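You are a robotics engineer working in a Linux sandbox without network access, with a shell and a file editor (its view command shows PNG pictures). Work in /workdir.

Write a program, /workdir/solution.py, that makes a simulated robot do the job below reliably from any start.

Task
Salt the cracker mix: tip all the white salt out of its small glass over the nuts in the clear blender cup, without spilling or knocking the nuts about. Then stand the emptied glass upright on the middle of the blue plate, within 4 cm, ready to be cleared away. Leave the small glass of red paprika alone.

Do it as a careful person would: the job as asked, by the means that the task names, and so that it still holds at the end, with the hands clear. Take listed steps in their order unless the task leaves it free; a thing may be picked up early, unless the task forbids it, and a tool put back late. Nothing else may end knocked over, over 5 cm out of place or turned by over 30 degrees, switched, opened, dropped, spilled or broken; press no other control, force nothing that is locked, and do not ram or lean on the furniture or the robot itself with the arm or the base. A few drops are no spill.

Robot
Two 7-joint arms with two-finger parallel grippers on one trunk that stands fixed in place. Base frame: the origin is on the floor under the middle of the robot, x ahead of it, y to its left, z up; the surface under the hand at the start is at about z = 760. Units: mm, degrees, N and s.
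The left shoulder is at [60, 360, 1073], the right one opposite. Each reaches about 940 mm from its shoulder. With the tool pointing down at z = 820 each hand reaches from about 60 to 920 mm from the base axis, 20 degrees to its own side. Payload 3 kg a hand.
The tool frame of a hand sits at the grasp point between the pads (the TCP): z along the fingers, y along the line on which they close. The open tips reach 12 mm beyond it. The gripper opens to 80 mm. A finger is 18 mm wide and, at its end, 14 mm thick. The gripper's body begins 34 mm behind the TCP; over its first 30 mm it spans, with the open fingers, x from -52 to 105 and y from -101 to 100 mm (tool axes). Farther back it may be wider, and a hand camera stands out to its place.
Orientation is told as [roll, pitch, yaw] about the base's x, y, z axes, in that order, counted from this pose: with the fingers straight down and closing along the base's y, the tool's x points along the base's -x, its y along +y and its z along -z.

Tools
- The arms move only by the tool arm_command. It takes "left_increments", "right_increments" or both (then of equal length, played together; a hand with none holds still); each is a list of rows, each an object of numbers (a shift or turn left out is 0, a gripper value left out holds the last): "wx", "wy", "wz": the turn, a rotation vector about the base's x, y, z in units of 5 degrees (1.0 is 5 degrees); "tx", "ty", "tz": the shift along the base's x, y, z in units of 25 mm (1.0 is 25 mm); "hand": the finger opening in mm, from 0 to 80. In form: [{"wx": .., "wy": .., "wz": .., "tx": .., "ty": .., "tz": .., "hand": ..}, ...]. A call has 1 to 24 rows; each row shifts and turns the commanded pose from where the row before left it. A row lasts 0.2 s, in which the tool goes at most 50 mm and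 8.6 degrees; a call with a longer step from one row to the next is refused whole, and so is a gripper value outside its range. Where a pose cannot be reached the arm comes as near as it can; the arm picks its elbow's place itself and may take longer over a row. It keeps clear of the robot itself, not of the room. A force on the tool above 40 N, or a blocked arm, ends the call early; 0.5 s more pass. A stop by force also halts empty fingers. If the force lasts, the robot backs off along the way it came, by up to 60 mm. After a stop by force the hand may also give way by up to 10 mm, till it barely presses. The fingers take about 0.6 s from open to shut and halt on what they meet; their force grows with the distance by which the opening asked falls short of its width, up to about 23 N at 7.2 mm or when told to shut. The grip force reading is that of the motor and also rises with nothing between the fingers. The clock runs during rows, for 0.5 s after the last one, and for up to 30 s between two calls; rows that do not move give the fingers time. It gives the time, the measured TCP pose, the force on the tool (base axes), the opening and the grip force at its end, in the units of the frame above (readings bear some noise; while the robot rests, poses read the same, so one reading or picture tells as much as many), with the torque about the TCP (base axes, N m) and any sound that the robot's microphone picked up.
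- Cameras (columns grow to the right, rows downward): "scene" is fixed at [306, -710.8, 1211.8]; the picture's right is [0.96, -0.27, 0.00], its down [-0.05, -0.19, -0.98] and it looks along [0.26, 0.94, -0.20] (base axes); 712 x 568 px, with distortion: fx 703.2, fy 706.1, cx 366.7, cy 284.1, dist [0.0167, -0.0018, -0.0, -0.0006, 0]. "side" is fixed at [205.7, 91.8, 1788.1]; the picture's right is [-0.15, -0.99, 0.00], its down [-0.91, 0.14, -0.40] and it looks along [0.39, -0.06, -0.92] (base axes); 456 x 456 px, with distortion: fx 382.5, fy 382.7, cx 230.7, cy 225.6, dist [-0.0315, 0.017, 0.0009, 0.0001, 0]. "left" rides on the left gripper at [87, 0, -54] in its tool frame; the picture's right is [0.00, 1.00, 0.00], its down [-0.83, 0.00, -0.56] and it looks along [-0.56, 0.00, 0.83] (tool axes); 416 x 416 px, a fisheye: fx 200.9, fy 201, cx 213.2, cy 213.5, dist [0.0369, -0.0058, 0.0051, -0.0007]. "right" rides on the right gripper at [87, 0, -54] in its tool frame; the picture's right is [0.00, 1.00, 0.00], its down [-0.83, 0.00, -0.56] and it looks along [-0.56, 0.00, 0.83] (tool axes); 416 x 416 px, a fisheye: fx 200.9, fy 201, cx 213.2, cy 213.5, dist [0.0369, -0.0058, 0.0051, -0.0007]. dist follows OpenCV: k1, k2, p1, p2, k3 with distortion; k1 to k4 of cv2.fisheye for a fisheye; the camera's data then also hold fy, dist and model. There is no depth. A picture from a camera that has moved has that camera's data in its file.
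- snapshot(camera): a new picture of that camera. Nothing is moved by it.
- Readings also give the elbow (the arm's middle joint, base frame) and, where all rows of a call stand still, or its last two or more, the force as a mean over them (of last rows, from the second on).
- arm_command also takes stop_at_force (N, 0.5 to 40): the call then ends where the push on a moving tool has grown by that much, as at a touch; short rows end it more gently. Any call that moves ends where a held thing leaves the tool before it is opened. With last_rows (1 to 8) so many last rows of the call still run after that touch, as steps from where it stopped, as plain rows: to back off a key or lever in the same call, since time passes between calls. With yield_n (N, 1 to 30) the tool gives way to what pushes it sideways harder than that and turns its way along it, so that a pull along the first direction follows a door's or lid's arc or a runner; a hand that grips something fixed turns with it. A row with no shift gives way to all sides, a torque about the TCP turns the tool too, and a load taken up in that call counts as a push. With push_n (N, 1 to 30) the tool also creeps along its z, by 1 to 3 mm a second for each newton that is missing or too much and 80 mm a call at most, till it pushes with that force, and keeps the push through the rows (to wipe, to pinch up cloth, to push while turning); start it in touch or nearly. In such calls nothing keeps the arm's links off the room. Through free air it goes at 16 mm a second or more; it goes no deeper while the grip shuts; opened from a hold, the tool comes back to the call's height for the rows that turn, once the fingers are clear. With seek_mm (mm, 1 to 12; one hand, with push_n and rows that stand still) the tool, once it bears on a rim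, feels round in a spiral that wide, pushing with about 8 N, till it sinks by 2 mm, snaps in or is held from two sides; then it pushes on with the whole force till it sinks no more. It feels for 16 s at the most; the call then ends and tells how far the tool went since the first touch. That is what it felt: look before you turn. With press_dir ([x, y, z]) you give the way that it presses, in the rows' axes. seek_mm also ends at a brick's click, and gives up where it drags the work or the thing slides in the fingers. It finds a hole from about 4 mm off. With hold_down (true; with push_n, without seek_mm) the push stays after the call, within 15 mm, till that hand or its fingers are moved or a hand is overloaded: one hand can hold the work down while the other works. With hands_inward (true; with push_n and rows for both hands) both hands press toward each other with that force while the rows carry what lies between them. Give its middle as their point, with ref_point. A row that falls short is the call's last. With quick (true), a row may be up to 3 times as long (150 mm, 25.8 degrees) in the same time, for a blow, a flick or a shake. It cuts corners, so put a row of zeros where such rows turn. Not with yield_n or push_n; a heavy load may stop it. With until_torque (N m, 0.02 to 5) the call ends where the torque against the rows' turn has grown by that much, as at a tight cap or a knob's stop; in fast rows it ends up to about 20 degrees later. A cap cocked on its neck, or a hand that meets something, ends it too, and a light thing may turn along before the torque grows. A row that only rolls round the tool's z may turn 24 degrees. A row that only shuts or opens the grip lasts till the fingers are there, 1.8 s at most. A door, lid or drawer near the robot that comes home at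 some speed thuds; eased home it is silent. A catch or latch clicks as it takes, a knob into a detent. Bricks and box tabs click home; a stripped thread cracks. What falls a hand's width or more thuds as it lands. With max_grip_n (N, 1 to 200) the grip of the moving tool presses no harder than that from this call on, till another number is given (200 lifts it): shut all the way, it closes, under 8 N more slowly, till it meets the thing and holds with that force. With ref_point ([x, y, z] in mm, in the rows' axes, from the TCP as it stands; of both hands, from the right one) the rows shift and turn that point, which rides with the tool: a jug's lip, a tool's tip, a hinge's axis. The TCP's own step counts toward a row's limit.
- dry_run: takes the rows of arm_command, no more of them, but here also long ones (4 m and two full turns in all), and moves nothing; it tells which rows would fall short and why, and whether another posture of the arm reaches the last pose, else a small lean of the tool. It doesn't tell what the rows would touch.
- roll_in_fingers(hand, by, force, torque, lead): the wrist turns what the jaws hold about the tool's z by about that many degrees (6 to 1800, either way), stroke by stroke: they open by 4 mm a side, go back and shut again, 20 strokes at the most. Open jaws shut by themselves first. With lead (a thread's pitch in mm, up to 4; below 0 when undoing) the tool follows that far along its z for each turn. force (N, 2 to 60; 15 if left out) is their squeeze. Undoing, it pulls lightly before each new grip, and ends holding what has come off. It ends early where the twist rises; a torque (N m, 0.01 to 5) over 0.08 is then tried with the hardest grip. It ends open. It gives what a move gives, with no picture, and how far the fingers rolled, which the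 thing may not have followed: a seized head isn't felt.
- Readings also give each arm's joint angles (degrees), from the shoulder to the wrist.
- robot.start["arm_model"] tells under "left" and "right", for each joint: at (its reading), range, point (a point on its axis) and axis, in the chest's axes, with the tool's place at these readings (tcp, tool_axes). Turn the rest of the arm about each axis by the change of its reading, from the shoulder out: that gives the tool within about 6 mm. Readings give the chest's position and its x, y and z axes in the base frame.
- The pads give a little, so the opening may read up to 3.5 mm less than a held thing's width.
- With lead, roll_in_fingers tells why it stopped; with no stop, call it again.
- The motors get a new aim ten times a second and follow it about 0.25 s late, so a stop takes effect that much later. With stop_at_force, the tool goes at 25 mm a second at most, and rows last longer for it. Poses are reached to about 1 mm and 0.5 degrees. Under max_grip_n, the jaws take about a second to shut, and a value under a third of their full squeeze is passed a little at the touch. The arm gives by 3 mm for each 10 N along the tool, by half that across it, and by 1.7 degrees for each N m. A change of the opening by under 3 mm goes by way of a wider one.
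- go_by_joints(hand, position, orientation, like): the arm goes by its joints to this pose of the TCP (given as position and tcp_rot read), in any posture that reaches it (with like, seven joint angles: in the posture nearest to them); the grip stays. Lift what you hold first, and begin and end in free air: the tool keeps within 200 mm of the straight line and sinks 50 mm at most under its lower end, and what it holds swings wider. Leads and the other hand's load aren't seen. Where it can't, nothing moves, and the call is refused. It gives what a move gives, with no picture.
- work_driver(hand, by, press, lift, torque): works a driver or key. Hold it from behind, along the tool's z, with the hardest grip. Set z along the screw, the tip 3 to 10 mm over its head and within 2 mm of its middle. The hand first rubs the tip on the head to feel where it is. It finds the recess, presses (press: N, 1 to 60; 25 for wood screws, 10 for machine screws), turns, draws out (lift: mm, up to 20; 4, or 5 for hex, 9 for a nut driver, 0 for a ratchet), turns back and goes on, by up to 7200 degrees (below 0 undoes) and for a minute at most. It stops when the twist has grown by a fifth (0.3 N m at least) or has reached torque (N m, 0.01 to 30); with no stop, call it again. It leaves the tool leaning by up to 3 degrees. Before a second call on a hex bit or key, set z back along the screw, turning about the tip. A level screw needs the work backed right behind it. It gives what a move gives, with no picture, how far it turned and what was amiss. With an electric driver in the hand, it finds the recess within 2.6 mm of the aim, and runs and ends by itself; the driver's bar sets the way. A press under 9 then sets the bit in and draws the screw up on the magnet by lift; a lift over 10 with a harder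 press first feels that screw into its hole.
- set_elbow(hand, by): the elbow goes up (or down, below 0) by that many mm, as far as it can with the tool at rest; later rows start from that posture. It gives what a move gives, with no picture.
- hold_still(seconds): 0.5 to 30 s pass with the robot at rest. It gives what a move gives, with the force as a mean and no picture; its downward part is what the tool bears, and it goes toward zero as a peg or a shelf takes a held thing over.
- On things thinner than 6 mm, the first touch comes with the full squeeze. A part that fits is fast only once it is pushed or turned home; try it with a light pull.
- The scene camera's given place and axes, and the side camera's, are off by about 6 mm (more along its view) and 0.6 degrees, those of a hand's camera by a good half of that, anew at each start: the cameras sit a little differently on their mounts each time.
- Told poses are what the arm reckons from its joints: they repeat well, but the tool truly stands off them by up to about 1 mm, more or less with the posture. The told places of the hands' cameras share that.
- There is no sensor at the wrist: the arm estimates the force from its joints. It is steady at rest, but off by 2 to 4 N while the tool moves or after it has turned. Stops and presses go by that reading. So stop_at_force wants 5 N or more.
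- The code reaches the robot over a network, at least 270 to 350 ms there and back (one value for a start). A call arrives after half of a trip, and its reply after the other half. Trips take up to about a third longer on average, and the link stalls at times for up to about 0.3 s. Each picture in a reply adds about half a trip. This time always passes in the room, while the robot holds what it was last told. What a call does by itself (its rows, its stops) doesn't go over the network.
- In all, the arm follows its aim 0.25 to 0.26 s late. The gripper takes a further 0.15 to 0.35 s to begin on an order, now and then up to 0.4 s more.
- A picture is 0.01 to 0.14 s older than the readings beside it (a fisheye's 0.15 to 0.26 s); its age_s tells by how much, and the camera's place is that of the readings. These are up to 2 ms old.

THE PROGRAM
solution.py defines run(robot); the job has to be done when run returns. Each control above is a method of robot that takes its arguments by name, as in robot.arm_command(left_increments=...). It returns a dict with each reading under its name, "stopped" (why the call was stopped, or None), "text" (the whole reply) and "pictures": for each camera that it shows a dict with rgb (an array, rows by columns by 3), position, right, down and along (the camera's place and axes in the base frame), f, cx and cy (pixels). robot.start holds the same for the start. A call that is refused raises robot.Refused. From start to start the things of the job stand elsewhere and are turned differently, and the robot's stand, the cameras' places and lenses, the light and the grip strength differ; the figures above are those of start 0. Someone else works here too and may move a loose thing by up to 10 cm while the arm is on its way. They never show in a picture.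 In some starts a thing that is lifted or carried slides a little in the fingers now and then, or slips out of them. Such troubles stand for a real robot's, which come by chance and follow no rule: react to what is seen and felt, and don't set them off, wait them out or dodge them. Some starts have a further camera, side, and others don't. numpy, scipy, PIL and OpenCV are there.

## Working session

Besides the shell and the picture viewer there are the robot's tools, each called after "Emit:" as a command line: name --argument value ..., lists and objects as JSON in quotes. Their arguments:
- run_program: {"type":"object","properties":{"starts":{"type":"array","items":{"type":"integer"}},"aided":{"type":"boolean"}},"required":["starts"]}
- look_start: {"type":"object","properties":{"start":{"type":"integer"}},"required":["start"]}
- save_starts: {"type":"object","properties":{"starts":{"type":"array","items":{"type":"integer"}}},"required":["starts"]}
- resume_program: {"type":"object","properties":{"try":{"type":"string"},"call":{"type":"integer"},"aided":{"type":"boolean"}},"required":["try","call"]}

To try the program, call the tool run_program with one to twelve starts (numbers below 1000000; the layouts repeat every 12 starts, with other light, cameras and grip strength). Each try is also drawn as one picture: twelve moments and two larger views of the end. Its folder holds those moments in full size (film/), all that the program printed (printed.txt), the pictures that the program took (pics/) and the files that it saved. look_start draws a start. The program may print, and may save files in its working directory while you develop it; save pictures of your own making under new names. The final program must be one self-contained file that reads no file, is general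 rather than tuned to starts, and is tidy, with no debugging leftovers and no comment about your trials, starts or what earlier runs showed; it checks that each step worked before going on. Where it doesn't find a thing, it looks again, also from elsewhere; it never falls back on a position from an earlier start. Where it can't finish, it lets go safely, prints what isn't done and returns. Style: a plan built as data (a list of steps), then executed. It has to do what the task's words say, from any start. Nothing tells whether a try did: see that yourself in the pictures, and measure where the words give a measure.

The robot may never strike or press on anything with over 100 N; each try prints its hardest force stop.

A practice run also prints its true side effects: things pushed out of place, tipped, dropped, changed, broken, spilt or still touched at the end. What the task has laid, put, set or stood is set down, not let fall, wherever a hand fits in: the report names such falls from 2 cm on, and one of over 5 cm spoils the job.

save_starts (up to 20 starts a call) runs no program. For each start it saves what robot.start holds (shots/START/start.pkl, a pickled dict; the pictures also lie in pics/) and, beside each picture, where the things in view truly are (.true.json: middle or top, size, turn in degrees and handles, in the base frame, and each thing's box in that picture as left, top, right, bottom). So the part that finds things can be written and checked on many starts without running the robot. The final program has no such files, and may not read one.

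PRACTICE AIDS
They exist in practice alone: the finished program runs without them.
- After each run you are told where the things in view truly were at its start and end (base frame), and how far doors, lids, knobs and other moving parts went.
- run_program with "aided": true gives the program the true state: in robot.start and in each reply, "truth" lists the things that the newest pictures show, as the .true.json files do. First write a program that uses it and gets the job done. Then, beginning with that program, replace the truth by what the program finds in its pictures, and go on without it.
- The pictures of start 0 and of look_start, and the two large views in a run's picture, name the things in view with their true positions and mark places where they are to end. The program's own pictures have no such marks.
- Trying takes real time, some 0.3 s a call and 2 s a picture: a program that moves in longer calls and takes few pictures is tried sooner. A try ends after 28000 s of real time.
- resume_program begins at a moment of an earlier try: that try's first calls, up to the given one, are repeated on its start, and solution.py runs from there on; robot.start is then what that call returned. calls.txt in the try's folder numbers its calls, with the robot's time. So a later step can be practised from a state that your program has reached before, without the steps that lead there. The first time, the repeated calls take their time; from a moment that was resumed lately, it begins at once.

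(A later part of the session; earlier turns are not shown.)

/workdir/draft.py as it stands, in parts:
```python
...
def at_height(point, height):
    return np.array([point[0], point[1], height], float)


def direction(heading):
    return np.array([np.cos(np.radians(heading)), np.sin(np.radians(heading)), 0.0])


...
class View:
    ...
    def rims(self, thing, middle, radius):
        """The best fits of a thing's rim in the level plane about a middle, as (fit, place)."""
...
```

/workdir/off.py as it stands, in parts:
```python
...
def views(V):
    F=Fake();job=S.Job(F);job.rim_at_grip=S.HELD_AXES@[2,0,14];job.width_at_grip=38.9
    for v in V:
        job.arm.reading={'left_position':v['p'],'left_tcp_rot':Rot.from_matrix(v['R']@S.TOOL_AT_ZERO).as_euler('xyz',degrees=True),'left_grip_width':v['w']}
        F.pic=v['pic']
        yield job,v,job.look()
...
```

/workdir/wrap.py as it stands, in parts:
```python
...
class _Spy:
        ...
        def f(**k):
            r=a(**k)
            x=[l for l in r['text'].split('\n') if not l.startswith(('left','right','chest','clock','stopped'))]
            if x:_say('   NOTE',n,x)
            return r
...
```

```bash
cd /workdir; sed -n 420,800p draft.py
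```

```text
        return self.reading["left_grip_width"]

    @property
    def holding(self):
        return HELD_WIDTHS[0] < self.opening < HELD_WIDTHS[1]

    @property
    def askew(self):
        """Whether the elbow has swung out sideways or the wrist has flipped over."""
        joints = self.reading["left_joint angles"]
        return abs(joints[2]) > 50 or joints[5] < 0

    def rows(self, poses, mm, degrees):
        position, axes, rows = self.position, self.axes, []
        for next_position, next_axes in poses:
            shift = next_position - position
            turn = Rotation.from_matrix(next_axes @ axes.T).as_rotvec(degrees=True)
            parts = int(max(np.linalg.norm(shift) / mm, np.linalg.norm(turn) / degrees)) + 1
            step = np.r_[shift / 25, turn / 5] / parts
            rows += [dict(zip(("tx", "ty", "tz", "wx", "wy", "wz"), step.tolist()))] * parts
            position, axes = next_position, next_axes
        return rows

    def can_reach(self, poses):
        return "every row is in reach" in self.robot.dry_run(left_increments=self.rows(poses, 1000, 180))["text"]

    def play(self, poses, mm, degrees, **options):
        """Move through poses, by so much a row; gives the reason if the arm was stopped on the way."""
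        rows = self.rows(poses, mm, degrees)
        for first in range(0, len(rows), 24):
            self.reading = self.robot.arm_command(left_increments=rows[first:first + 24], **options)
            if self.reading["stopped"]:
                return self.reading["stopped"]
        return None

    def move(self, poses, mm=30, degrees=7, **options):
        origin = self.position
        stopped = self.play(poses, mm, degrees, **options)
        if stopped and "blocked" in stopped:
            self.blocks += 1
            back = origin - self.position
            self.play([(self.position + back * 60 / max(np.linalg.norm(back), 60), self.axes)], 10, 2)
        require(not stopped, stopped)
        position, axes = poses[-1]
        turn = np.degrees(Rotation.from_matrix(axes @ self.axes.T).magnitude())
        require(np.linalg.norm(position - self.position) < 8 and turn < 5, "the arm fell short of its pose")

    def swing_to(self, position, axes):
        """Go by the joints, into the posture from which the side grip and the pour can be done."""
        angles = Rotation.from_matrix(axes @ TOOL_AT_ZERO).as_euler("xyz", degrees=True)
        self.reading = self.robot.go_by_joints(hand="left", position=position.tolist(),
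                                               orientation=angles.tolist(), like=SIDE_GRIP_POSTURE)

    def rise(self, height):
        if self.position[2] < height - 20:
            self.move([(at_height(self.position - 10 * direction(self.heading), height), self.axes)], mm=20)

    def regain_posture(self):
        if self.askew:
            self.rise(LOOKOUT_HEIGHT)
            self.swing_to(self.position, self.axes)

    def set_fingers(self, opening):
        self.reading = self.robot.arm_command(left_increments=[{"hand": opening}])

    def wait(self, seconds):
        self.reading = self.robot.hold_still(seconds=seconds)

    def look(self, picture=None):
        """A calibrated view with the hand masked out; each sight of the open pads refines the calibration."""
        view = View(picture or self.robot.snapshot(camera="left")["pictures"]["left"], self.position, self.axes)
        if self.opening > HELD_WIDTHS[1]:
            self.mount_scores = self.mount_scores + view.mount_scores(self.opening)
        view.calibrate(MOUNT_ERRORS[np.argmax(self.mount_scores)])
        for part in hand_parts(self.opening):
            view.hide(view.from_tool(part))
        return view


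# ---------------------------------------------------------------------------------------------
# The job: what is known, what is done, and how it is checked
# ---------------------------------------------------------------------------------------------

class Job:
    def __init__(self, robot):
        self.arm = Arm(robot)
        self.places = {}
        self.search_about = {GLASS: FAR_TABLE + GLASS.height * UP, CUP: FAR_TABLE + CUP.height * UP,
                             PLATE: NEAR_TABLE + PLATE.height * UP}
        self.lookout_numbers = count()
        self.grasp = self.rim_at_grip = self.width_at_grip = self.place_heading = None
        self.tilted = self.emptied = False
        self.regrips = 0

    @property
    def rim_in_tool(self):
        """Where the held glass is; as it tapers, the grip's width tells how far it has slid."""
        slide = (self.width_at_grip - self.arm.opening) / GLASS_TAPER if self.arm.holding else 0
        return self.rim_at_grip + slide * HELD_UP

    @property
    def wants_regrip(self):
        """Whether the full glass has slid down, so that the fingers hold it by its wider rim."""
        return (self.arm.holding and not self.emptied and self.regrips < MAX_REGRIPS
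                and self.arm.opening > self.width_at_grip + 0.8)

    # Seeing

    def look(self):
        view = self.arm.look()
        if self.arm.holding:
            outline = tumbler(GLASS.radius + 2, GLASS_FOOT_RADIUS, GLASS.height)
            view.hide(view.from_tool(self.rim_in_tool + outline @ HELD_AXES.T))
        return view

    def spot(self, view, thing, middle, radius, reluctance=0.3):
        """Note where a view shows a thing; tells whether it does."""
        if thing is GLASS and CUP in self.places:
            view.hide(self.places[CUP] + tumbler(CUP.radius, CUP.radius - CUP_TAPER * CUP.height, CUP.height))
        cues = {GLASS: holds_no_spice if self.emptied else holds_salt, CUP: holds_nuts, PLATE: is_blue}
        place = view.find(thing, cues[thing], middle, radius, reluctance)
        if place is not None:
            self.places[thing] = self.search_about[thing] = place
        return place is not None

    def search(self, things):
        """Look from one lookout after another till the places of these things are known."""
        for _ in FAR_LOOKOUTS:
            missing = [thing for thing in things if thing not in self.places]
            if not missing:
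                return
            position, heading, pitch = lookout_pose(self.search_about[missing[-1]], next(self.lookout_numbers))
            if self.arm.holding:
                self.arm.move([(position, aim(heading, pitch if self.emptied else GRIP_PITCH))])
            else:
                self.arm.swing_to(position, aim(heading, pitch))
            view = self.look()
            for thing in missing:
                # Once it is empty, only its whereabouts set the salt glass apart for sure.
                radius = NEARBY if thing is GLASS and self.emptied else SEARCH_RADIUS
                self.spot(view, thing, self.search_about[thing], radius)

    def confirm(self, view, thing, tolerance, reluctance=0.3):
        """Make sure that a thing is still where it was, and note its place anew."""
        before = self.places.pop(thing)
        require(self.spot(view, thing, before, NEARBY, reluctance), f"the {thing.name} is not where it was")
        require(np.linalg.norm(self.places[thing] - before) < tolerance, f"the {thing.name} has moved")

    # Taking the glass

    def glance_at_plate(self):
        picture = self.arm.robot.start["pictures"]["left"]
        self.spot(self.arm.look(picture), PLATE, self.search_about[PLATE], 1.5 * SEARCH_RADIUS)

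    def hover(self):
        self.grasp = choose_grasp(self.places[GLASS], self.places[CUP])
        self.arm.set_fingers(OPENING)
        self.arm.move(self.grasp.poses("hover"), mm=35)

    def lower(self):
        self.grasp = choose_grasp(self.places[GLASS], self.places[CUP])
        self.arm.move(self.grasp.poses("hover", "low"), mm=15, stop_at_force=BUMP_FORCE)

    def enclose(self):
        self.grasp = Grasp(self.places[GLASS], self.grasp.heading)
        self.arm.move(self.grasp.poses("grip"), mm=8, stop_at_force=BUMP_FORCE)

    def grip(self):
        self.arm.set_fingers(0)
        self.width_at_grip = self.arm.opening
        self.rim_at_grip = (self.places.pop(GLASS) - self.arm.position) @ self.arm.axes * [1, 0, 1]

    def lift(self):
        self.arm.move(self.grasp.poses("free", "lifted"), mm=14)

    # Pouring

    def pouring_poses(self, stations):
        return [pouring_pose(self.places[CUP], self.rim_in_tool, *station) for station in stations]

    def carry_to_cup(self):
        self.arm.move([waiting_pose(self.places[CUP])], mm=25)

    def tilt(self):
        self.tilted = True
        self.arm.move(self.pouring_poses(TILT), mm=20)

    def tip(self):
        self.arm.move(self.pouring_poses(BRINK), degrees=6)
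        self.arm.move(self.pouring_poses(TIP), degrees=2.8)
        self.arm.wait(1.0)
        self.emptied = True

    def turn_upright(self):
        self.arm.move([*self.pouring_poses(RETURN), waiting_pose(self.places[CUP])])
        self.tilted = False

    # Standing the glass on the plate

    def over_plate(self, height):
        spot = at_height(self.places[PLATE], PLATE_WELL + height)
        return standing_pose(spot, self.place_heading, self.rim_in_tool)

    def raise_elbow(self):
        self.arm.regain_posture()

    def carry_to_plate(self):
        for turn_in in PLACE_TURNS_IN:
            self.place_heading = bearing(self.places[PLATE]) - turn_in
            position, axes = self.over_plate(50)
            halfway = at_height((self.arm.position + position) / 2, CARRY_HEIGHT)
            path = [(halfway, self.arm.axes), (position, axes)]
            if self.arm.can_reach([*path, self.over_plate(0), self.over_plate(110)]):
                self.arm.move(path, mm=25)
                return
        raise Setback("the plate is out of reach")

    def stand_on(self, spot, heading):
        """Lower the glass till the spot is felt to bear it."""
        position, axes = standing_pose(spot, heading, self.rim_in_tool)
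        self.arm.move([(position + 22 * UP, axes)], mm=8, stop_at_force=BUMP_FORCE)
        touched = self.arm.play([(position - 12 * UP, axes)], 1.45, 2, stop_at_force=TOUCH_FORCE)
        require(touched, "the glass was not felt to touch down")
        self.search_about[GLASS] = spot + GLASS.height * UP

    def set_down(self):
        self.stand_on(at_height(self.places[PLATE], PLATE_WELL), self.place_heading)

    def let_go(self):
        self.search_about[GLASS] = at_height(self.arm.position, self.search_about[GLASS][2])
        self.arm.set_fingers(OPENING + 10)
        self.arm.rise(min(self.arm.position[2] + 100, CARRY_HEIGHT))

    def inspect_plate(self):
        """Find the plate and the glass anew, from where the hand is or else from the lookouts."""
        del self.places[PLATE]
        view = self.look()
        for thing in (PLATE, GLASS):
            self.spot(view, thing, self.search_about[thing], NEARBY)
        self.search((PLATE, GLASS))

    # Checks

    def check_known(self, things):
        for thing in things:
            require(thing in self.places, f"the {thing.name} was not found")

    def check_hover(self):
        view = self.look()
        self.spot(view, CUP, self.places[CUP], NEARBY)
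        self.confirm(view, GLASS, 20)

    def check_glass(self, reluctance=0.3):
        self.confirm(self.look(), GLASS, 7, reluctance)

    def check_held(self):
        require(self.arm.holding, "the glass is not in the fingers")
        require(not self.wants_regrip, "the glass has slid down in the fingers")

    def check_released(self):
        require(self.arm.opening > OPENING, "the fingers have not opened")

    def check_target(self, thing):
        self.check_held()
        self.confirm(self.look(), thing, 25)

    def check_empty(self):
        self.check_held()
        view = self.look()
        self.emptied = colourless_share(view, view.from_tool(self.rim_in_tool) - SALT_DEPTH * UP + disc(9)) < 0.25
        require(self.emptied, "there is salt left in the glass")

    def check_posture(self):
        require(not self.arm.askew, "the arm is askew")

    def check_standing(self):
        self.check_known((PLATE, GLASS))
        off_middle = np.linalg.norm((self.places[GLASS] - self.places[PLATE])[:2])
        require(off_middle < PLATE_TOLERANCE, "the glass is not on the middle of the plate")

    # Getting out of trouble

    def get_clear(self):
        """Bring the hand upright to the carrying height, open unless it holds the glass well."""
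        if self.arm.opening <= HELD_WIDTHS[0]:
            self.let_go()
        if self.tilted:
            high, heading = at_height(self.arm.position, CARRY_HEIGHT + 35), self.arm.heading
            turn = [self.arm.axes, aim(heading, 35, self.arm.roll / 2), aim(heading, GRIP_PITCH)]
            self.arm.move([(high, axes) for axes in turn])
            self.tilted = False
        self.arm.rise(CARRY_HEIGHT)
        if self.wants_regrip:
            self.regrips += 1
            self.put_back()

    def put_back(self):
        """Stand a glass that is still held where it was taken from, and withdraw."""
        if self.arm.holding:
            self.arm.move(self.grasp.poses("lifted"))
            self.stand_on(self.grasp.glass - GLASS.height * UP, self.grasp.heading)
            self.let_go()


# ---------------------------------------------------------------------------------------------
# The plan and its execution
# ---------------------------------------------------------------------------------------------

@dataclass(frozen=True)
class Step:
    stage: str
    goal: str
    act: Callable
    check: Callable


def finding(stage, *things):
    goal = "find the " + " and the ".join(thing.name for thing in things)
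    return Step(stage, goal, partial(Job.search, things=things), partial(Job.check_known, things=things))


TAKE, POUR, PLACE = "take the salt glass", "tip the salt over the nuts", "stand the glass on the plate"

PLAN = [
    finding(TAKE, CUP, GLASS),
    Step(TAKE, "hover over the glass", Job.hover, Job.check_hover),
    Step(TAKE, "lower the hand beside the glass", Job.lower, partial(Job.check_glass, reluctance=0.03)),
    Step(TAKE, "put the fingers round the glass", Job.enclose, Job.check_glass),
    Step(TAKE, "grip the glass", Job.grip, Job.check_held),
    Step(TAKE, "lift the glass", Job.lift, Job.check_held),
    finding(POUR, CUP),
    Step(POUR, "carry the glass to the cup", Job.carry_to_cup, partial(Job.check_target, thing=CUP)),
    Step(POUR, "tilt the glass over the cup", Job.tilt, partial(Job.check_target, thing=CUP)),
    Step(POUR, "tip the salt out", Job.tip, Job.check_held),
    Step(POUR, "turn the glass upright", Job.turn_upright, Job.check_empty),
    Step(PLACE, "have the elbow up", Job.raise_elbow, Job.check_posture),
    finding(PLACE, PLATE),
    Step(PLACE, "carry the glass over the plate", Job.carry_to_plate, partial(Job.check_target, thing=PLATE)),
    Step(PLACE, "set the glass down", Job.set_down, Job.check_held),
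    Step(PLACE, "let go and withdraw", Job.let_go, Job.check_released),
    Step(PLACE, "look at the glass on the plate", Job.inspect_plate, Job.check_standing),
]


def steps_left(job):
    due = {TAKE: not job.arm.holding, POUR: not job.emptied, PLACE: True}
    return [step for step in PLAN if due[step.stage]]


def attempt(job, goal, *actions):
    """Do the actions in turn; tells whether all went well, and prints why if not."""
    try:
        for action in actions:
            action(job)
    except (Setback, job.arm.robot.Refused) as trouble:
        print(f"Setback at '{goal}': {trouble}")
        return False
    return True


def run(robot):
    job = Job(robot)
    job.glance_at_plate()
    for _ in range(MAX_ROUNDS):
        if all(attempt(job, step.goal, step.act, step.check) for step in steps_left(job)):
            print("Done: the salt is on the nuts, and its glass stands on the middle of the plate.")
            return
        attempt(job, "get clear", Job.get_clear)
        if job.arm.blocks >= MAX_BLOCKS:
            break
    attempt(job, "put the glass back", Job.put_back)
    print("Not done:", " and ".join([PLACE] if job.emptied else [POUR, PLACE]))
```

```bash
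cd /workdir; cat wrap.py; cat faults.py; ls runs/007_start75; for s in 75 80 82; do echo == $s; cat runs/007_start$s/printed.txt; done
```

```text
# ---- temporary logging ----
import pickle
_LOG=[];_attempt=attempt;_run=run;_look=Arm.look;_goal=['start']
def _say(*a):
    with open('dbg.txt','a') as f: print(*a,file=f)
def attempt(job,goal,*actions):
    _goal[0]=goal
    ok=_attempt(job,goal,*actions);r=job.arm.reading
    _say('%-32s'%goal,'ok ' if ok else 'BAD','t',r['clock'],r['left_position'],'q',np.round(r['left_joint angles']).astype(int).tolist(),'w',r['left_grip_width'],(r['stopped'] or '')[:18],
              {k.name[:5]:np.round(v).astype(int).tolist() for k,v in job.places.items()})
    return ok
def _lk(self,picture=None):
    if picture is None:
        r=self.robot.snapshot(camera='left');picture=r['pictures']['left']
    else: r=self.robot.start
    _LOG.append((_goal[0],'left',r,self.reading))
    return _look(self,picture)
Arm.look=_lk
class _Spy:
    def __init__(s,r): s._r=r
    def __getattr__(s,n):
        a=getattr(s._r,n)
        if n not in('arm_command','go_by_joints','hold_still','set_elbow'): return a
        def f(**k):
            r=a(**k)
            x=[l for l in r['text'].split('\n') if not l.startswith(('left','right','chest','clock','stopped'))]
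            if x:_say('   NOTE',n,x)
            return r
        return f
def run(robot):
    try: _run(_Spy(robot))
    finally: pickle.dump(_LOG,open('log.pkl','wb'))

# ---- temporary fault injection ----
_PL=np.array([(448,185),(511,-88),(477,379),(443,107),(502,-38),(454,132),(545,-51),(520,-109),(512,59),(452,58),(480,180),(525,-162)])
_F={'lay':None,'blind':{},'done':set()};_att2=attempt;_spot=Job.spot
def _sp(self,view,thing,*a,**k):
    if _F['blind'].get(thing,0)>0:
        _F['blind'][thing]-=1
        ok=_spot(self,view,thing,*a,**k) if False else view.find(thing,{GLASS: holds_no_spice if self.emptied else holds_salt, CUP: holds_nuts, PLATE: is_blue}[thing],a[0],a[1],.3)
        _say('   blind',thing.name,'would be',None if ok is None else ok.round());return False
    return _spot(self,view,thing,*a,**k)
Job.spot=_sp
def attempt(job,goal,*actions):
    if _F['lay'] is None:
        _F['lay']=int(np.linalg.norm(_PL-job.places[PLATE][:2],axis=1).argmin());_say('layout',_F['lay'])
    L=_F['lay'];first=goal not in _F['done'];_F['done'].add(goal)
    def on(l,g): return L==l and first and goal.startswith(g)
    def forget(t,n):
        job.places.pop(t,None);_F['blind'][t]=n
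    if on(0,'find the blender cup and'): _F['blind'][GLASS]=3;_F['blind'][CUP]=2
    if on(1,'find the blue'): forget(PLATE,0);job.search_about[PLATE]=NEAR_TABLE+20*UP
    if on(2,'find the blue'): forget(PLATE,3);job.search_about[PLATE]=NEAR_TABLE+20*UP
    if on(2,'look at'): _F['blind'][PLATE]=2;_F['blind'][GLASS]=4
    if on(3,'hover'): job.places[GLASS]=job.places[GLASS]+[-60,70,0]
    if on(4,'lift'): job.width_at_grip-=1.2
    if on(5,'carry the glass to the cup'): job.places[CUP]=job.places[CUP]+[-70,65,0]
    if on(6,'tilt'): job.width_at_grip-=1.2
    if on(7,'carry the glass over'): job.places[PLATE]=job.places[PLATE]+[75,60,0]
    if on(8,'carry the glass to the cup'): _F['blind'][CUP]=4
    if on(9,'lift'): job.arm.set_fingers(50);job.arm.move([(job.arm.position+45*UP,job.arm.axes)],mm=10);job.arm.set_fingers(0);actions=(Job.check_held,)
    if on(10,'find the blue'): forget(PLATE,1)
    if on(10,'set the glass'): job.places[PLATE]=job.places[PLATE]+[25,-27,0]
    if on(11,'turn the glass'):
        def bad(j): j.emptied=False;raise Setback('pretend salt left')
        actions=(actions[0],bad)
    return _att2(job,goal,*actions)
calls.txt
dbg.txt
film
film.png
log.pkl
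pics
printed.txt
solution.py
== 75
Setback at 'hover over the glass': the salt glass has moved
Setback at 'lower the hand beside the glass': the salt glass has moved
Setback at 'lower the hand beside the glass': the salt glass has moved
Done: the salt is on the nuts, and its glass stands on the middle of the plate.
== 80
Setback at 'carry the glass to the cup': the blender cup is not where it was
Setback at 'carry the glass to the cup': the blender cup has moved
Done: the salt is on the nuts, and its glass stands on the middle of the plate.
== 82
Setback at 'look at the glass on the plate': the glass is not on the middle of the plate
Setback at 'put the fingers round the glass': the salt glass has moved
Done: the salt is on the nuts, and its glass stands on the middle of the plate.
```

```bash
cd /workdir; for s in 75 80 82; do echo == $s; cut -c1-260 runs/007_start$s/dbg.txt; done
```

```text
== 75
layout 3
find the blender cup and the salt glass ok  t 3.5 [743.0, 69.1, 1040.4] q [46, 26, -27, 100, 61, 32, 107] w 80.0  {'blue ': [442, 110, 780], 'blend': [799, -151, 888], 'salt ': [821, -57, 844]}
hover over the glass             BAD t 9.8 [750.8, 31.7, 935.8] q [31, 38, -12, 97, 112, 42, 51] w 58.0  {'blue ': [442, 110, 780], 'blend': [800, -151, 888], 'salt ': [822, -55, 844]}
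get clear                        ok  t 12.3 [745.6, 40.1, 964.1] q [31, 33, -12, 99, 110, 41, 53] w 58.0  {'blue ': [442, 110, 780], 'blend': [800, -151, 888], 'salt ': [822, -55, 844]}
find the blender cup and the salt glass ok  t 12.3 [745.6, 40.1, 964.1] q [31, 33, -12, 99, 110, 41, 53] w 58.0  {'blue ': [442, 110, 780], 'blend': [800, -151, 888], 'salt ': [822, -55, 844]}
hover over the glass             ok  t 15.2 [814.8, -35.6, 935.1] q [30, 55, -12, 69, 97, 48, 67] w 58.0  {'blue ': [442, 110, 780], 'blend': [802, -150, 888], 'salt ': [823, -54, 844]}
lower the hand beside the glass  BAD t 21.7 [811.7, -19.6, 837.9] q [28, 64, -10, 66, 103, 48, 59] w 58.0  {'blue ': [442, 110, 780], 'blend': [802, -150, 888], 'salt ': [830, -68, 822]}
get clear                        ok  t 25.1 [807.7, -10.6, 964.9] q [30, 48, -13, 76, 97, 49, 66] w 58.0  {'blue ': [442, 110, 780], 'blend': [802, -150, 888], 'salt ': [830, -68, 822]}
find the blender cup and the salt glass ok  t 25.1 [807.7, -10.6, 964.9] q [30, 48, -13, 76, 97, 49, 66] w 58.0  {'blue ': [442, 110, 780], 'blend': [802, -150, 888], 'salt ': [830, -68, 822]}
hover over the glass             ok  t 27.6 [823.3, -46.9, 913.5] q [29, 60, -11, 63, 97, 47, 68] w 58.0  {'blue ': [442, 110, 780], 'blend': [801, -150, 888], 'salt ': [824, -60, 822]}
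lower the hand beside the glass  BAD t 34.1 [814.7, -26.3, 817.1] q [26, 70, -11, 58, 99, 52, 61] w 58.0  {'blue ': [442, 110, 780], 'blend': [801, -150, 888], 'salt ': [821, -55, 844]}
get clear                        ok  t 37.7 [812.0, -16.3, 963.2] q [28, 52, -14, 71, 94, 54, 68] w 58.0  {'blue ': [442, 110, 780], 'blend': [801, -150, 888], 'salt ': [821, -55, 844]}
find the blender cup and the salt glass ok  t 37.7 [812.0, -16.3, 963.2] q [28, 52, -14, 71, 94, 54, 68] w 58.0  {'blue ': [442, 110, 780], 'blend': [801, -150, 888], 'salt ': [821, -55, 844]}
hover over the glass             ok  t 40.1 [813.8, -34.9, 934.8] q [30, 55, -12, 69, 97, 48, 67] w 58.0  {'blue ': [442, 110, 780], 'blend': [801, -150, 888], 'salt ': [822, -53, 844]}
lower the hand beside the glass  ok  t 46.5 [808.9, -20.0, 838.5] q [28, 62, -10, 68, 104, 46, 58] w 58.0  {'blue ': [442, 110, 780], 'blend': [801, -150, 888], 'salt ': [821, -56, 844]}
put the fingers round the glass  ok  t 49.9 [820.1, -55.2, 829.8] q [30, 70, -10, 56, 102, 43, 63] w 58.0  {'blue ': [442, 110, 780], 'blend': [801, -150, 888], 'salt ': [821, -55, 844]}
grip the glass                   ok  t 53.0 [820.2, -55.0, 829.7] q [30, 70, -10, 56, 102, 44, 63] w 38.9  {'blue ': [442, 110, 780], 'blend': [801, -150, 888]}
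lift the glass                   ok  t 55.9 [814.9, -40.4, 954.6] q [31, 53, -12, 70, 98, 46, 68] w 38.9  {'blue ': [442, 110, 780], 'blend': [801, -150, 888]}
find the blender cup             ok  t 55.9 [814.9, -40.4, 954.6] q [31, 53, -12, 70, 98, 46, 68] w 38.9  {'blue ': [442, 110, 780], 'blend': [801, -150, 888]}
carry the glass to the cup       ok  t 57.6 [735.5, -68.5, 965.4] q [40, 40, -9, 88, 124, 22, 52] w 38.9  {'blue ': [442, 110, 780], 'blend': [800, -150, 888]}
tilt the glass over the cup      ok  t 61.8 [826.4, -135.4, 940.6] q [44, 70, -22, 46, 77, 24, 43] w 38.9  {'blue ': [442, 110, 780], 'blend': [801, -150, 888]}
tip the salt out                 ok  t 72.0 [808.8, -153.5, 933.0] q [39, 68, -5, 47, 96, 14, -75] w 38.7  {'blue ': [442, 110, 780], 'blend': [801, -150, 888]}
turn the glass upright           ok  t 79.1 [734.5, -68.5, 964.9] q [39, 40, -8, 87, 125, 22, 50] w 38.4  {'blue ': [442, 110, 780], 'blend': [801, -150, 888]}
have the elbow up                ok  t 79.1 [734.5, -68.5, 964.9] q [39, 40, -8, 87, 125, 22, 50] w 38.4  {'blue ': [442, 110, 780], 'blend': [801, -150, 888]}
find the blue plate              ok  t 79.1 [734.5, -68.5, 964.9] q [39, 40, -8, 87, 125, 22, 50] w 38.4  {'blue ': [442, 110, 780], 'blend': [801, -150, 888]}
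carry the glass over the plate   ok  t 84.1 [442.2, 110.3, 854.8] q [32, 13, -12, 152, 122, 60, 16] w 36.7  {'blend': [801, -150, 888], 'blue ': [442, 108, 780]}
set the glass down               ok  t 91.5 [443.8, 105.4, 800.0] q [35, 22, -13, 148, 126, 59, 13] w 36.7 stopped in row 18  {'blend': [801, -150, 888], 'blue ': [442, 108, 780]}
let go and withdraw              ok  t 95.0 [440.3, 114.7, 899.7] q [35, 2, -13, 154, 117, 49, 24] w 67.7  {'blend': [801, -150, 888], 'blue ': [442, 108, 780]}
look at the glass on the plate   ok  t 95.0 [440.3, 114.7, 899.7] q [35, 2, -13, 154, 117, 49, 24] w 67.7  {'blend': [801, -150, 888], 'blue ': [442, 105, 780], 'salt ': [444, 107, 822]}
== 80
layout 8
find the blender cup and the salt glass ok  t 3.7 [742.5, 69.8, 1040.4] q [46, 26, -28, 100, 62, 32, 107] w 80.0  {'blue ': [512, 65, 780], 'blend': [801, -101, 888], 'salt ': [796, -4, 844]}
hover over the glass             ok  t 10.5 [786.0, 14.4, 934.3] q [29, 44, -9, 86, 108, 40, 56] w 58.0  {'blue ': [512, 65, 780], 'blend': [802, -100, 888], 'salt ': [795, -3, 844]}
lower the hand beside the glass  ok  t 16.8 [776.7, 29.0, 837.8] q [27, 52, -8, 86, 116, 43, 46] w 58.0  {'blue ': [512, 65, 780], 'blend': [802, -100, 888], 'salt ': [796, -3, 844]}
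put the fingers round the glass  ok  t 20.3 [795.9, -2.2, 829.5] q [28, 58, -8, 76, 114, 40, 51] w 58.0  {'blue ': [512, 65, 780], 'blend': [802, -100, 888], 'salt ': [796, -2, 844]}
grip the glass                   ok  t 23.4 [795.8, -2.3, 829.8] q [28, 58, -8, 76, 114, 40, 51] w 38.9  {'blue ': [512, 65, 780], 'blend': [802, -100, 888]}
lift the glass                   ok  t 26.2 [788.3, 10.2, 955.3] q [30, 42, -10, 86, 106, 39, 59] w 38.9  {'blue ': [512, 65, 780], 'blend': [802, -100, 888]}
find the blender cup             ok  t 26.2 [788.3, 10.2, 955.3] q [30, 42, -10, 86, 106, 39, 59] w 38.9  {'blue ': [512, 65, 780], 'blend': [802, -100, 888]}
   blind blender cup would be [ 801. -100.  888.]
carry the glass to the cup       BAD t 27.7 [731.6, -21.9, 964.6] q [38, 35, -9, 95, 130, 24, 45] w 38.9  {'blue ': [512, 65, 780]}
get clear                        ok  t 27.7 [731.6, -21.9, 964.6] q [38, 35, -9, 95, 130, 24, 45] w 38.9  {'blue ': [512, 65, 780]}
   blind blender cup would be [ 802. -101.  888.]
   blind blender cup would be [ 801. -100.  888.]
   blind blender cup would be [970. -96. 888.]
find the blender cup             ok  t 39.3 [753.1, -24.5, 1039.6] q [34, 32, -7, 92, 105, 29, 64] w 37.8  {'blue ': [512, 65, 780], 'blend': [794, -137, 888]}
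carry the glass to the cup       BAD t 42.4 [726.1, -55.9, 965.3] q [38, 37, -7, 91, 127, 23, 47] w 37.8  {'blue ': [512, 65, 780], 'blend': [801, -100, 888]}
get clear                        ok  t 42.4 [726.1, -55.9, 965.3] q [38, 37, -7, 91, 127, 23, 47] w 37.8  {'blue ': [512, 65, 780], 'blend': [801, -100, 888]}
find the blender cup             ok  t 42.4 [726.1, -55.9, 965.3] q [38, 37, -7, 91, 127, 23, 47] w 37.8  {'blue ': [512, 65, 780], 'blend': [801, -100, 888]}
carry the glass to the cup       ok  t 44.6 [730.8, -21.5, 964.6] q [37, 35, -8, 95, 130, 24, 45] w 36.8  {'blue ': [512, 65, 780], 'blend': [801, -100, 888]}
tilt the glass over the cup      ok  t 48.7 [834.7, -80.6, 936.9] q [41, 63, -18, 58, 82, 22, 34] w 36.5  {'blue ': [512, 65, 780], 'blend': [802, -100, 888]}
tip the salt out                 ok  t 58.9 [817.4, -105.9, 940.3] q [36, 61, -4, 56, 104, 14, -85] w 36.1  {'blue ': [512, 65, 780], 'blend': [802, -100, 888]}
turn the glass upright           ok  t 66.0 [732.2, -21.7, 964.8] q [35, 35, -6, 94, 130, 23, 44] w 35.9  {'blue ': [512, 65, 780], 'blend': [802, -100, 888]}
have the elbow up                ok  t 66.0 [732.2, -21.7, 964.8] q [35, 35, -6, 94, 130, 23, 44] w 35.9  {'blue ': [512, 65, 780], 'blend': [802, -100, 888]}
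find the blue plate              ok  t 66.0 [732.2, -21.7, 964.8] q [35, 35, -6, 94, 130, 23, 44] w 35.9  {'blue ': [512, 65, 780], 'blend': [802, -100, 888]}
carry the glass over the plate   ok  t 70.4 [512.6, 62.0, 844.9] q [31, 21, -6, 136, 121, 48, 24] w 35.9  {'blend': [802, -100, 888], 'blue ': [512, 60, 780]}
set the glass down               ok  t 77.8 [514.2, 57.3, 795.4] q [33, 29, -8, 133, 125, 51, 20] w 35.9 stopped in row 20  {'blend': [802, -100, 888], 'blue ': [512, 60, 780]}
let go and withdraw              ok  t 81.3 [510.7, 66.5, 894.8] q [33, 12, -7, 139, 116, 44, 30] w 67.8  {'blend': [802, -100, 888], 'blue ': [512, 60, 780]}
look at the glass on the plate   ok  t 81.3 [510.7, 66.5, 894.8] q [33, 12, -7, 139, 116, 44, 30] w 67.8  {'blend': [802, -100, 888], 'blue ': [512, 55, 780], 'salt ': [514, 60, 822]}
== 82
layout 10
find the blender cup and the salt glass ok  t 3.5 [743.1, 69.6, 1039.7] q [46, 26, -28, 100, 61, 33, 107] w 80.0  {'blue ': [480, 185, 780], 'blend': [799, -154, 888], 'salt ': [731, 0, 844]}
hover over the glass             ok  t 10.3 [721.0, 19.0, 934.7] q [32, 34, -11, 102, 114, 42, 48] w 58.1  {'blue ': [480, 185, 780], 'blend': [802, -151, 888], 'salt ': [730, 0, 844]}
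lower the hand beside the glass  ok  t 16.5 [712.8, 32.5, 837.8] q [30, 44, -10, 100, 120, 47, 39] w 58.1  {'blue ': [480, 185, 780], 'blend': [802, -151, 888], 'salt ': [730, -1, 844]}
put the fingers round the glass  ok  t 19.8 [729.6, -0.9, 829.6] q [32, 49, -9, 93, 121, 44, 41] w 58.1  {'blue ': [480, 185, 780], 'blend': [802, -151, 888], 'salt ': [729, 0, 844]}
grip the glass                   ok  t 22.7 [729.6, -0.8, 830.0] q [32, 49, -9, 93, 121, 44, 41] w 39.4  {'blue ': [480, 185, 780], 'blend': [802, -151, 888]}
lift the glass                   ok  t 25.6 [722.1, 13.3, 955.4] q [33, 33, -11, 101, 112, 41, 51] w 39.4  {'blue ': [480, 185, 780], 'blend': [802, -151, 888]}
find the blender cup             ok  t 25.6 [722.1, 13.3, 955.4] q [33, 33, -11, 101, 112, 41, 51] w 39.4  {'blue ': [480, 185, 780], 'blend': [802, -151, 888]}
carry the glass to the cup       ok  t 27.3 [736.2, -69.5, 964.7] q [40, 40, -8, 87, 125, 22, 50] w 39.4  {'blue ': [480, 185, 780], 'blend': [802, -150, 888]}
tilt the glass over the cup      ok  t 31.4 [828.2, -137.0, 939.9] q [44, 71, -23, 44, 78, 24, 44] w 39.4  {'blue ': [480, 185, 780], 'blend': [802, -149, 888]}
tip the salt out                 ok  t 41.6 [809.1, -152.4, 931.7] q [40, 68, -7, 47, 97, 15, -75] w 39.0  {'blue ': [480, 185, 780], 'blend': [802, -149, 888]}
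turn the glass upright           ok  t 48.7 [736.2, -67.4, 965.4] q [39, 40, -7, 87, 125, 21, 50] w 37.4  {'blue ': [480, 185, 780], 'blend': [802, -149, 888]}
have the elbow up                ok  t 48.7 [736.2, -67.4, 965.4] q [39, 40, -7, 87, 125, 21, 50] w 37.4  {'blue ': [480, 185, 780], 'blend': [802, -149, 888]}
   blind blue plate would be [480. 182. 780.]
find the blue plate              ok  t 54.8 [526.8, 112.2, 1040.4] q [38, -4, -15, 130, 30, 51, 85] w 37.4  {'blend': [802, -149, 888], 'blue ': [482, 180, 780]}
carry the glass over the plate   ok  t 59.0 [483.1, 176.8, 849.9] q [34, 13, -22, 151, 123, 57, 19] w 37.1  {'blend': [802, -149, 888], 'blue ': [480, 182, 780]}
set the glass down               ok  t 66.4 [506.3, 153.5, 799.7] q [34, 25, -19, 144, 129, 59, 17] w 37.1 stopped in row 17  {'blend': [802, -149, 888], 'blue ': [505, 156, 780]}
let go and withdraw              ok  t 69.9 [501.3, 162.2, 899.9] q [35, 6, -20, 150, 119, 48, 26] w 67.9  {'blend': [802, -149, 888], 'blue ': [505, 156, 780]}
look at the glass on the plate   BAD t 74.0 [598.2, 153.6, 1039.8] q [36, 5, -22, 120, 32, 55, 84] w 67.9  {'blend': [802, -149, 888], 'salt ': [511, 152, 822], 'blue ': [480, 182, 780]}
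get clear                        ok  t 74.0 [598.2, 153.6, 1039.8] q [36, 5, -22, 120, 32, 55, 84] w 67.9  {'blend': [802, -149, 888], 'salt ': [511, 152, 822], 'blue ': [480, 182, 780]}
find the blender cup and the salt glass ok  t 74.0 [598.2, 153.6, 1039.8] q [36, 5, -22, 120, 32, 55, 84] w 67.9  {'blend': [802, -149, 888], 'salt ': [511, 152, 822], 'blue ': [480, 182, 780]}
hover over the glass             ok  t 78.7 [501.2, 169.6, 914.3] q [34, 3, -21, 152, 122, 51, 24] w 58.1  {'blend': [802, -149, 888], 'blue ': [480, 182, 780], 'salt ': [511, 152, 822]}
lower the hand beside the glass  ok  t 84.9 [492.0, 182.0, 814.9] q [32, 22, -21, 149, 128, 65, 14] w 58.1  {'blend': [802, -149, 888], 'blue ': [480, 182, 780], 'salt ': [508, 154, 822]}
put the fingers round the glass  BAD t 88.0 [508.4, 154.4, 808.0] q [33, 25, -19, 145, 131, 64, 15] w 58.1  {'blend': [802, -149, 888], 'blue ': [480, 182, 780], 'salt ': [525, 148, 822]}
get clear                        ok  t 91.5 [503.2, 163.8, 965.0] q [34, -5, -19, 152, 117, 44, 31] w 58.1  {'blend': [802, -149, 888], 'blue ': [480, 182, 780], 'salt ': [525, 148, 822]}
find the blender cup and the salt glass ok  t 91.5 [503.2, 163.8, 965.0] q [34, -5, -19, 152, 117, 44, 31] w 58.1  {'blend': [802, -149, 888], 'blue ': [480, 182, 780], 'salt ': [525, 148, 822]}
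hover over the glass             ok  t 94.2 [514.7, 166.5, 913.2] q [32, 5, -19, 149, 122, 51, 25] w 58.1  {'blend': [802, -149, 888], 'blue ': [480, 182, 780], 'salt ': [510, 152, 822]}
lower the hand beside the glass  ok  t 100.9 [491.8, 181.5, 815.1] q [32, 22, -21, 149, 128, 65, 14] w 58.1  {'blend': [802, -149, 888], 'blue ': [480, 182, 780], 'salt ': [508, 154, 822]}
put the fingers round the glass  ok  t 104.1 [506.7, 154.5, 808.8] q [33, 25, -19, 145, 132, 64, 15] w 58.1  {'blend': [802, -149, 888], 'blue ': [480, 182, 780], 'salt ': [507, 154, 822]}
grip the glass                   ok  t 106.5 [506.7, 154.5, 808.8] q [33, 25, -19, 145, 132, 64, 15] w 38.6  {'blend': [802, -149, 888], 'blue ': [480, 182, 780]}
lift the glass                   ok  t 109.5 [500.6, 167.7, 955.0] q [33, -4, -19, 152, 118, 46, 30] w 38.6  {'blend': [802, -149, 888], 'blue ': [480, 182, 780]}
have the elbow up                ok  t 109.5 [500.6, 167.7, 955.0] q [33, -4, -19, 152, 118, 46, 30] w 38.6  {'blend': [802, -149, 888], 'blue ': [480, 182, 780]}
find the blue plate              ok  t 109.5 [500.6, 167.7, 955.0] q [33, -4, -19, 152, 118, 46, 30] w 38.6  {'blend': [802, -149, 888], 'blue ': [480, 182, 780]}
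carry the glass over the plate   ok  t 111.8 [479.4, 183.7, 858.8] q [30, 12, -20, 153, 122, 60, 17] w 38.6  {'blend': [802, -149, 888], 'blue ': [480, 182, 780]}
set the glass down               ok  t 119.0 [479.8, 183.1, 808.9] q [32, 23, -22, 150, 126, 67, 13] w 38.6 stopped in row 19  {'blend': [802, -149, 888], 'blue ': [480, 182, 780]}
let go and withdraw              ok  t 122.5 [474.8, 192.0, 909.2] q [32, 1, -23, 156, 116, 54, 23] w 67.9  {'blend': [802, -149, 888], 'blue ': [480, 182, 780]}
look at the glass on the plate   ok  t 122.5 [474.8, 192.0, 909.2] q [32, 1, -23, 156, 116, 54, 23] w 67.9  {'blend': [802, -149, 888], 'blue ': [482, 182, 780], 'salt ': [481, 182, 822]}
```

```bash
cd /workdir; cat replay.py; cat logm.py; ls runs
```

```text
import pickle,numpy as np,draft as S
np.set_printoptions(precision=2,suppress=True,linewidth=220)
class Fake:
    start=None
    def snapshot(s,camera): return {'pictures':{'left':s.pic}}
def views(d):
    log=pickle.load(open(d+'/log.pkl','rb'))
    F=Fake();job=S.Job(F);job.rim_at_grip=S.HELD_AXES@[1,0,14];job.width_at_grip=38.9
    for i,(tag,c,r,rd) in enumerate(log):
        job.arm.reading=rd;F.pic=r['pictures']['left']
        yield i,tag,job,job.look()
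import pickle, cv2, numpy as np, sys
log=pickle.load(open(sys.argv[1]+'/log.pkl','rb'));cam=sys.argv[2];cols=int(sys.argv[3])
ims=[]
for tag,c,r,*_ in log:
    if c!=cam: continue
    im=r['pictures'][c]['rgb'][:,:,::-1].copy()
    cv2.putText(im,tag,(5,25),0,0.7,(0,255,255),2);ims.append(im)
while len(ims)%cols: ims.append(np.zeros_like(ims[0]))
cv2.imwrite('v/z.png',np.vstack([np.hstack(ims[i:i+cols]) for i in range(0,len(ims),cols)]))
002_start8
003_start11
003_start2
003_start4
004_start24
004_start25
004_start26
004_start27
004_start28
004_start29
004_start30
004_start31
004_start32
004_start33
004_start34
004_start35
005_start36
005_start37
005_start38
005_start39
005_start40
005_start41
005_start42
005_start43
005_start44
005_start45
005_start46
005_start47
006_start48
006_start50
006_start51
006_start52
006_start54
006_start58
006_start64
006_start66
007_start72
007_start73
007_start74
007_start75
007_start76
007_start77
007_start78
007_start79
007_start80
007_start81
007_start82
007_start83
```

```bash
cd /workdir; cat > t21.py <<'E'
import glob,sys,numpy as np,draft as S,replay as R
from multiprocessing import Pool
G=[(731,79),(746,39),(881,53),(823,-56),(878,-9),(734,40),(891,40),(723,-22),(796,-5),(851,32),(730,-2),(792,-58)]
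def one(d):
    out=[]
    L=int(d.split('start')[1])%12
    try:
      for i,tag,job,v in R.views(d):
        if not tag.startswith(('hover','lower','put the fingers')): continue
        p=job.arm.position
        emptied=p[0]<640
        cue=S.holds_no_spice if emptied else S.holds_salt
        mid=np.array([*G[L],0.]) if not emptied else p+20*S.direction(job.arm.heading)
        s=''
        for h in (844,822,816):
            c=[(f,pl) for f,pl in v.rims(S.GLASS,S.at_height(mid,h),130) if cue(v,pl)]
            s+=' | %d: '%h+(' '.join('%.2f(%d,%d)'%(f,*(pl-mid)[:2]) for f,pl in c[:2]) or '-').ljust(28)
        out.append('%s %-6s z%d %s%s'%(d[5:],tag[:5],p[2],'E' if emptied else ' ',s))
    except Exception as e: out.append(d+' '+repr(e))
    return out
if __name__=='__main__':
    with Pool(8) as P: r=sum(P.map(one,sorted(glob.glob('runs/00[567]*'))),[])
    for k in ('lower','hover','put t'):
        for l in r:
            if k in l: print(l)
E
nproc; python3 t21.py > t21.out; grep lower t21.out
```

```text
2
005_start36 lower  z838   | 844: 0.87(-1,1)                   | 822: 0.72(2,-7)                   | 816: 0.65(15,-13) 0.65(5,-6)     
005_start36 lower  z852 E | 844: 0.53(-27,-16) 0.53(-18,-18)  | 822: 0.54(-9,-32) 0.53(-27,-31)   | 816: 0.53(-21,-36) 0.53(-34,-33) 
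005_start37 lower  z837   | 844: 0.90(-1,3)                   | 822: 0.80(1,-6)                   | 816: 0.75(5,-5) 0.70(4,-15)      
005_start37 lower  z846 E | 844: 0.51(-8,-18) 0.50(11,-17)    | 822: 0.51(-14,-32) 0.50(11,-32)   | 816: 0.49(-7,-37) 0.49(11,-36)   
005_start38 lower  z836   | 844: 0.95(0,1)                    | 822: 0.77(2,-6) 0.75(5,-15)       | 816: 0.77(5,-8)                  
005_start38 lower  z844 E | 844: 0.48(-24,-23) 0.48(-17,-23)  | 822: 0.48(-24,-38) 0.47(-17,-37)  | 816: 0.48(-25,-41) 0.47(-16,-41) 
005_start39 lower  z838   | 844: 0.85(1,1)                    | 822: 0.73(10,-11) 0.69(1,-12)     | 816: 0.71(11,-13) 0.69(2,-18)    
005_start39 lower  z839 E | 844: 0.52(-2,-19) 0.52(5,-18)     | 822: 0.52(6,-31) 0.50(-13,-32)    | 816: 0.53(5,-35) 0.50(-9,-36)    
005_start40 lower  z838   | 844: 0.89(-1,0)                   | 822: 0.69(12,-10) 0.69(1,-8)      | 816: 0.70(5,-17) 0.69(13,-12)    
005_start41 lower  z837   | 844: 0.95(0,1)                    | 822: 0.82(1,-6) 0.80(7,-4)        | 816: 0.73(4,-6) 0.69(3,-13)      
005_start41 lower  z852 E | 844: 0.53(-2,-21) 0.52(-12,-22)   | 822: 0.52(2,-34) 0.51(-26,-33)    | 816: 0.52(-1,-38) 0.48(-31,-35)  
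005_start42 lower  z837   | 844: 0.92(0,0)                    | 822: 0.71(1,-10) 0.70(4,-16)      | 816: 0.70(6,-20) 0.69(5,-9)      
005_start43 lower  z837   | 844: 0.93(0,0)                    | 822: 0.80(2,-7)                   | 816: 0.75(5,-10) 0.71(5,-20)     
005_start43 lower  z852 E | 844: 0.52(-8,-18) 0.51(1,-18)     | 822: 0.53(-14,-32) 0.51(11,-32)   | 816: 0.52(-16,-36) 0.51(-8,-37)  
005_start44 lower  z837   | 844: 0.83(0,0)                    | 822: 0.70(9,-9) 0.68(2,-13)       | 816: 0.69(4,-17) 0.62(13,-14)    
005_start44 lower  z853 E | 844: 0.54(-11,-19) 0.51(5,-18)    | 822: 0.54(-15,-32) 0.52(7,-32)    | 816: 0.53(-21,-35) 0.51(7,-36)   
005_start45 lower  z837   | 844: 0.95(0,1)                    | 822: 0.86(2,-8)                   | 816: 0.75(5,-7) 0.70(14,-14)     
005_start45 lower  z842 E | 844: 0.54(-15,-15) 0.53(6,-15)    | 822: 0.53(-18,-29) 0.53(11,-28)   | 816: 0.53(11,-32) 0.53(-21,-32)  
005_start46 lower  z836   | 844: 0.93(0,1)                    | 822: 0.70(9,-10) 0.70(3,-7)       | 816: 0.70(7,-18)                 
005_start46 lower  z847 E | 844: 0.52(-22,-15) 0.52(-9,-16)   | 822: 0.52(-24,-29) 0.51(-14,-31)  | 816: 0.52(-31,-31) 0.51(-22,-34) 
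005_start47 lower  z836   | 844: 0.85(-1,1)                   | 822: 0.73(9,-11) 0.72(1,-13)      | 816: 0.61(10,-14) 0.55(3,-7)     
005_start47 lower  z849 E | 844: 0.51(1,-18) 0.51(-5,-17)     | 822: 0.50(14,-32) 0.50(-3,-33)    | 816: 0.49(19,-35) 0.49(7,-37)    
006_start48 lower  z838   | 844: 0.93(0,2)                    | 822: 0.80(3,-7)                   | 816: 0.72(6,-7) 0.71(7,-17)      
006_start50 lower  z836   | 844: 0.96(0,1)                    | 822: 0.83(1,-8) 0.82(7,-5)        | 816: 0.79(4,-8) 0.73(6,-19)      
006_start51 lower  z837   | 844: 0.86(-1,1)                   | 822: 0.71(9,-9) 0.69(1,-9)        | 816: 0.64(10,-13)                
006_start52 lower  z838   | 844: 0.86(-1,0)                   | 822: 0.72(9,-10) 0.69(1,-12)      | 816: 0.70(12,-14) 0.64(3,-18)    
006_start54 lower  z837   | 844: 0.91(0,1)                    | 822: 0.87(2,-7)                   | 816: 0.75(5,-7) 0.68(7,-17)      
006_start54 lower  z816 E | 844: 0.61(-2,-3) 0.56(-31,-16)    | 822: 0.93(5,-14) 0.49(-12,-11)    | 816: 0.84(5,-18) 0.44(-12,-14)   
006_start54 lower  z815 E | 844: 0.67(-7,-3) 0.53(-21,-29)    | 822: 0.93(5,-15) 0.47(-12,-9)     | 816: 0.86(4,-18) 0.46(-11,-22)   
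006_start54 lower  z837 E | 844: 0.67(2,-40) 0.67(-4,-39)     | 822: 0.79(4,-51) 0.48(-10,-15)    | 816: 0.80(5,-58) 0.46(-10,-18)   
006_start54 lower  z816 E | 844: 0.62(-10,-9) 0.56(-3,-10)    | 822: 0.91(4,-14) 0.54(-34,-14)    | 816: 0.88(5,-18) 0.58(-31,-22)   
006_start58 lower  z837   | 844: 0.93(-1,2)                   | 822: 0.80(4,-3)                   | 816: 0.75(5,-10)                 
006_start64 lower  z838   | 844: 0.85(0,1)                    | 822: 0.74(9,-10) 0.72(1,-12)      | 816: 0.66(3,-18) 0.62(9,-12)     
006_start66 lower  z837   | 844: 0.92(-2,3)                   | 822: 0.81(2,-7)                   | 816: 0.71(14,-11) 0.71(6,-17)    
007_start72 lower  z838   | 844: 0.93(-1,2)                   | 822: 0.77(1,-7) 0.74(7,-5)        | 816: 0.71(14,-12) 0.67(4,-6)     
007_start72 lower  z837   | 844: 0.93(0,3)                    | 822: 0.74(2,-7) 0.74(10,-8)       | 816: 0.71(8,-15) 0.68(5,-5)      
007_start73 lower  z836   | 844: 0.88(0,1)                    | 822: 0.74(1,-8) 0.73(4,-15)       | 816: 0.70(5,-8)                  
007_start74 lower  z836   | 844: 0.95(0,1)                    | 822: 0.82(2,-7)                   | 816: 0.80(5,-9) 0.72(5,-20)      
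007_start75 lower  z837   | 844: 0.89(-2,1)                   | 822: 0.75(7,-12) 0.69(0,-15)      | 816: 0.65(10,-16) 0.64(3,-9)     
007_start75 lower  z817   | 844: 0.85(0,1)                    | 822: -                            | 816: -                           
007_start75 lower  z838   | 844: 0.88(-2,1)                   | 822: 0.72(8,-11) 0.71(0,-14)      | 816: 0.71(11,-16) 0.65(3,-8)     
007_start76 lower  z839   | 844: 0.88(-1,1)                   | 822: 0.70(2,-11) 0.68(9,-8)       | 816: 0.70(3,-17) 0.65(13,-14)    
007_start76 lower  z837   | 844: 0.88(-2,2)                   | 822: 0.71(9,-9) 0.71(2,-11)       | 816: 0.71(12,-13) 0.67(4,-17)    
007_start77 lower  z837   | 844: 0.95(0,0)                    | 822: 0.74(6,-5)                   | 816: 0.68(6,-8) 0.68(6,-19)      
007_start78 lower  z837   | 844: 0.90(-2,4)                   | 822: 0.83(1,-5)                   | 816: 0.70(12,-8) 0.69(5,-11)     
007_start78 lower  z837   | 844: 0.90(-5,4)                   | 822: 0.83(-3,-4)                  | 816: 0.71(1,-3) 0.68(0,-11)      
007_start79 lower  z837   | 844: 0.93(0,0)                    | 822: 0.81(4,-6)                   | 816: 0.73(4,-9) 0.70(13,-13)     
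007_start80 lower  z837   | 844: 0.84(0,2)                    | 822: 0.69(3,-12) 0.68(11,-9)      | 816: 0.65(5,-18) 0.64(14,-13)    
007_start81 lower  z838   | 844: 0.86(-3,4)                   | 822: 0.77(0,-7) 0.71(4,-14)       | 816: 0.73(3,-6) 0.70(13,-13)     
007_start81 lower  z837   | 844: 0.87(-1,1)                   | 822: 0.74(1,-8) 0.71(5,-16)       | 816: 0.73(4,-8) 0.65(14,-14)     
007_start82 lower  z837   | 844: 0.94(0,1)                    | 822: 0.76(1,-9)                   | 816: 0.70(5,-19) 0.68(4,-7)      
007_start82 lower  z814 E | 844: 0.73(5,2) 0.58(-5,-7)        | 822: 0.81(6,-12) 0.60(-32,-29)    | 816: 0.81(8,-16) 0.58(-31,-34)   
007_start82 lower  z815 E | 844: 0.72(5,2) 0.54(-5,-6)        | 822: 0.79(6,-11) 0.60(-32,-28)    | 816: 0.80(9,-16) 0.59(-31,-34)   
007_start83 lower  z838   | 844: 0.87(0,3)                    | 822: 0.70(9,-6) 0.70(2,-10)       | 816: 0.66(14,-10) 0.65(4,-16)    
```

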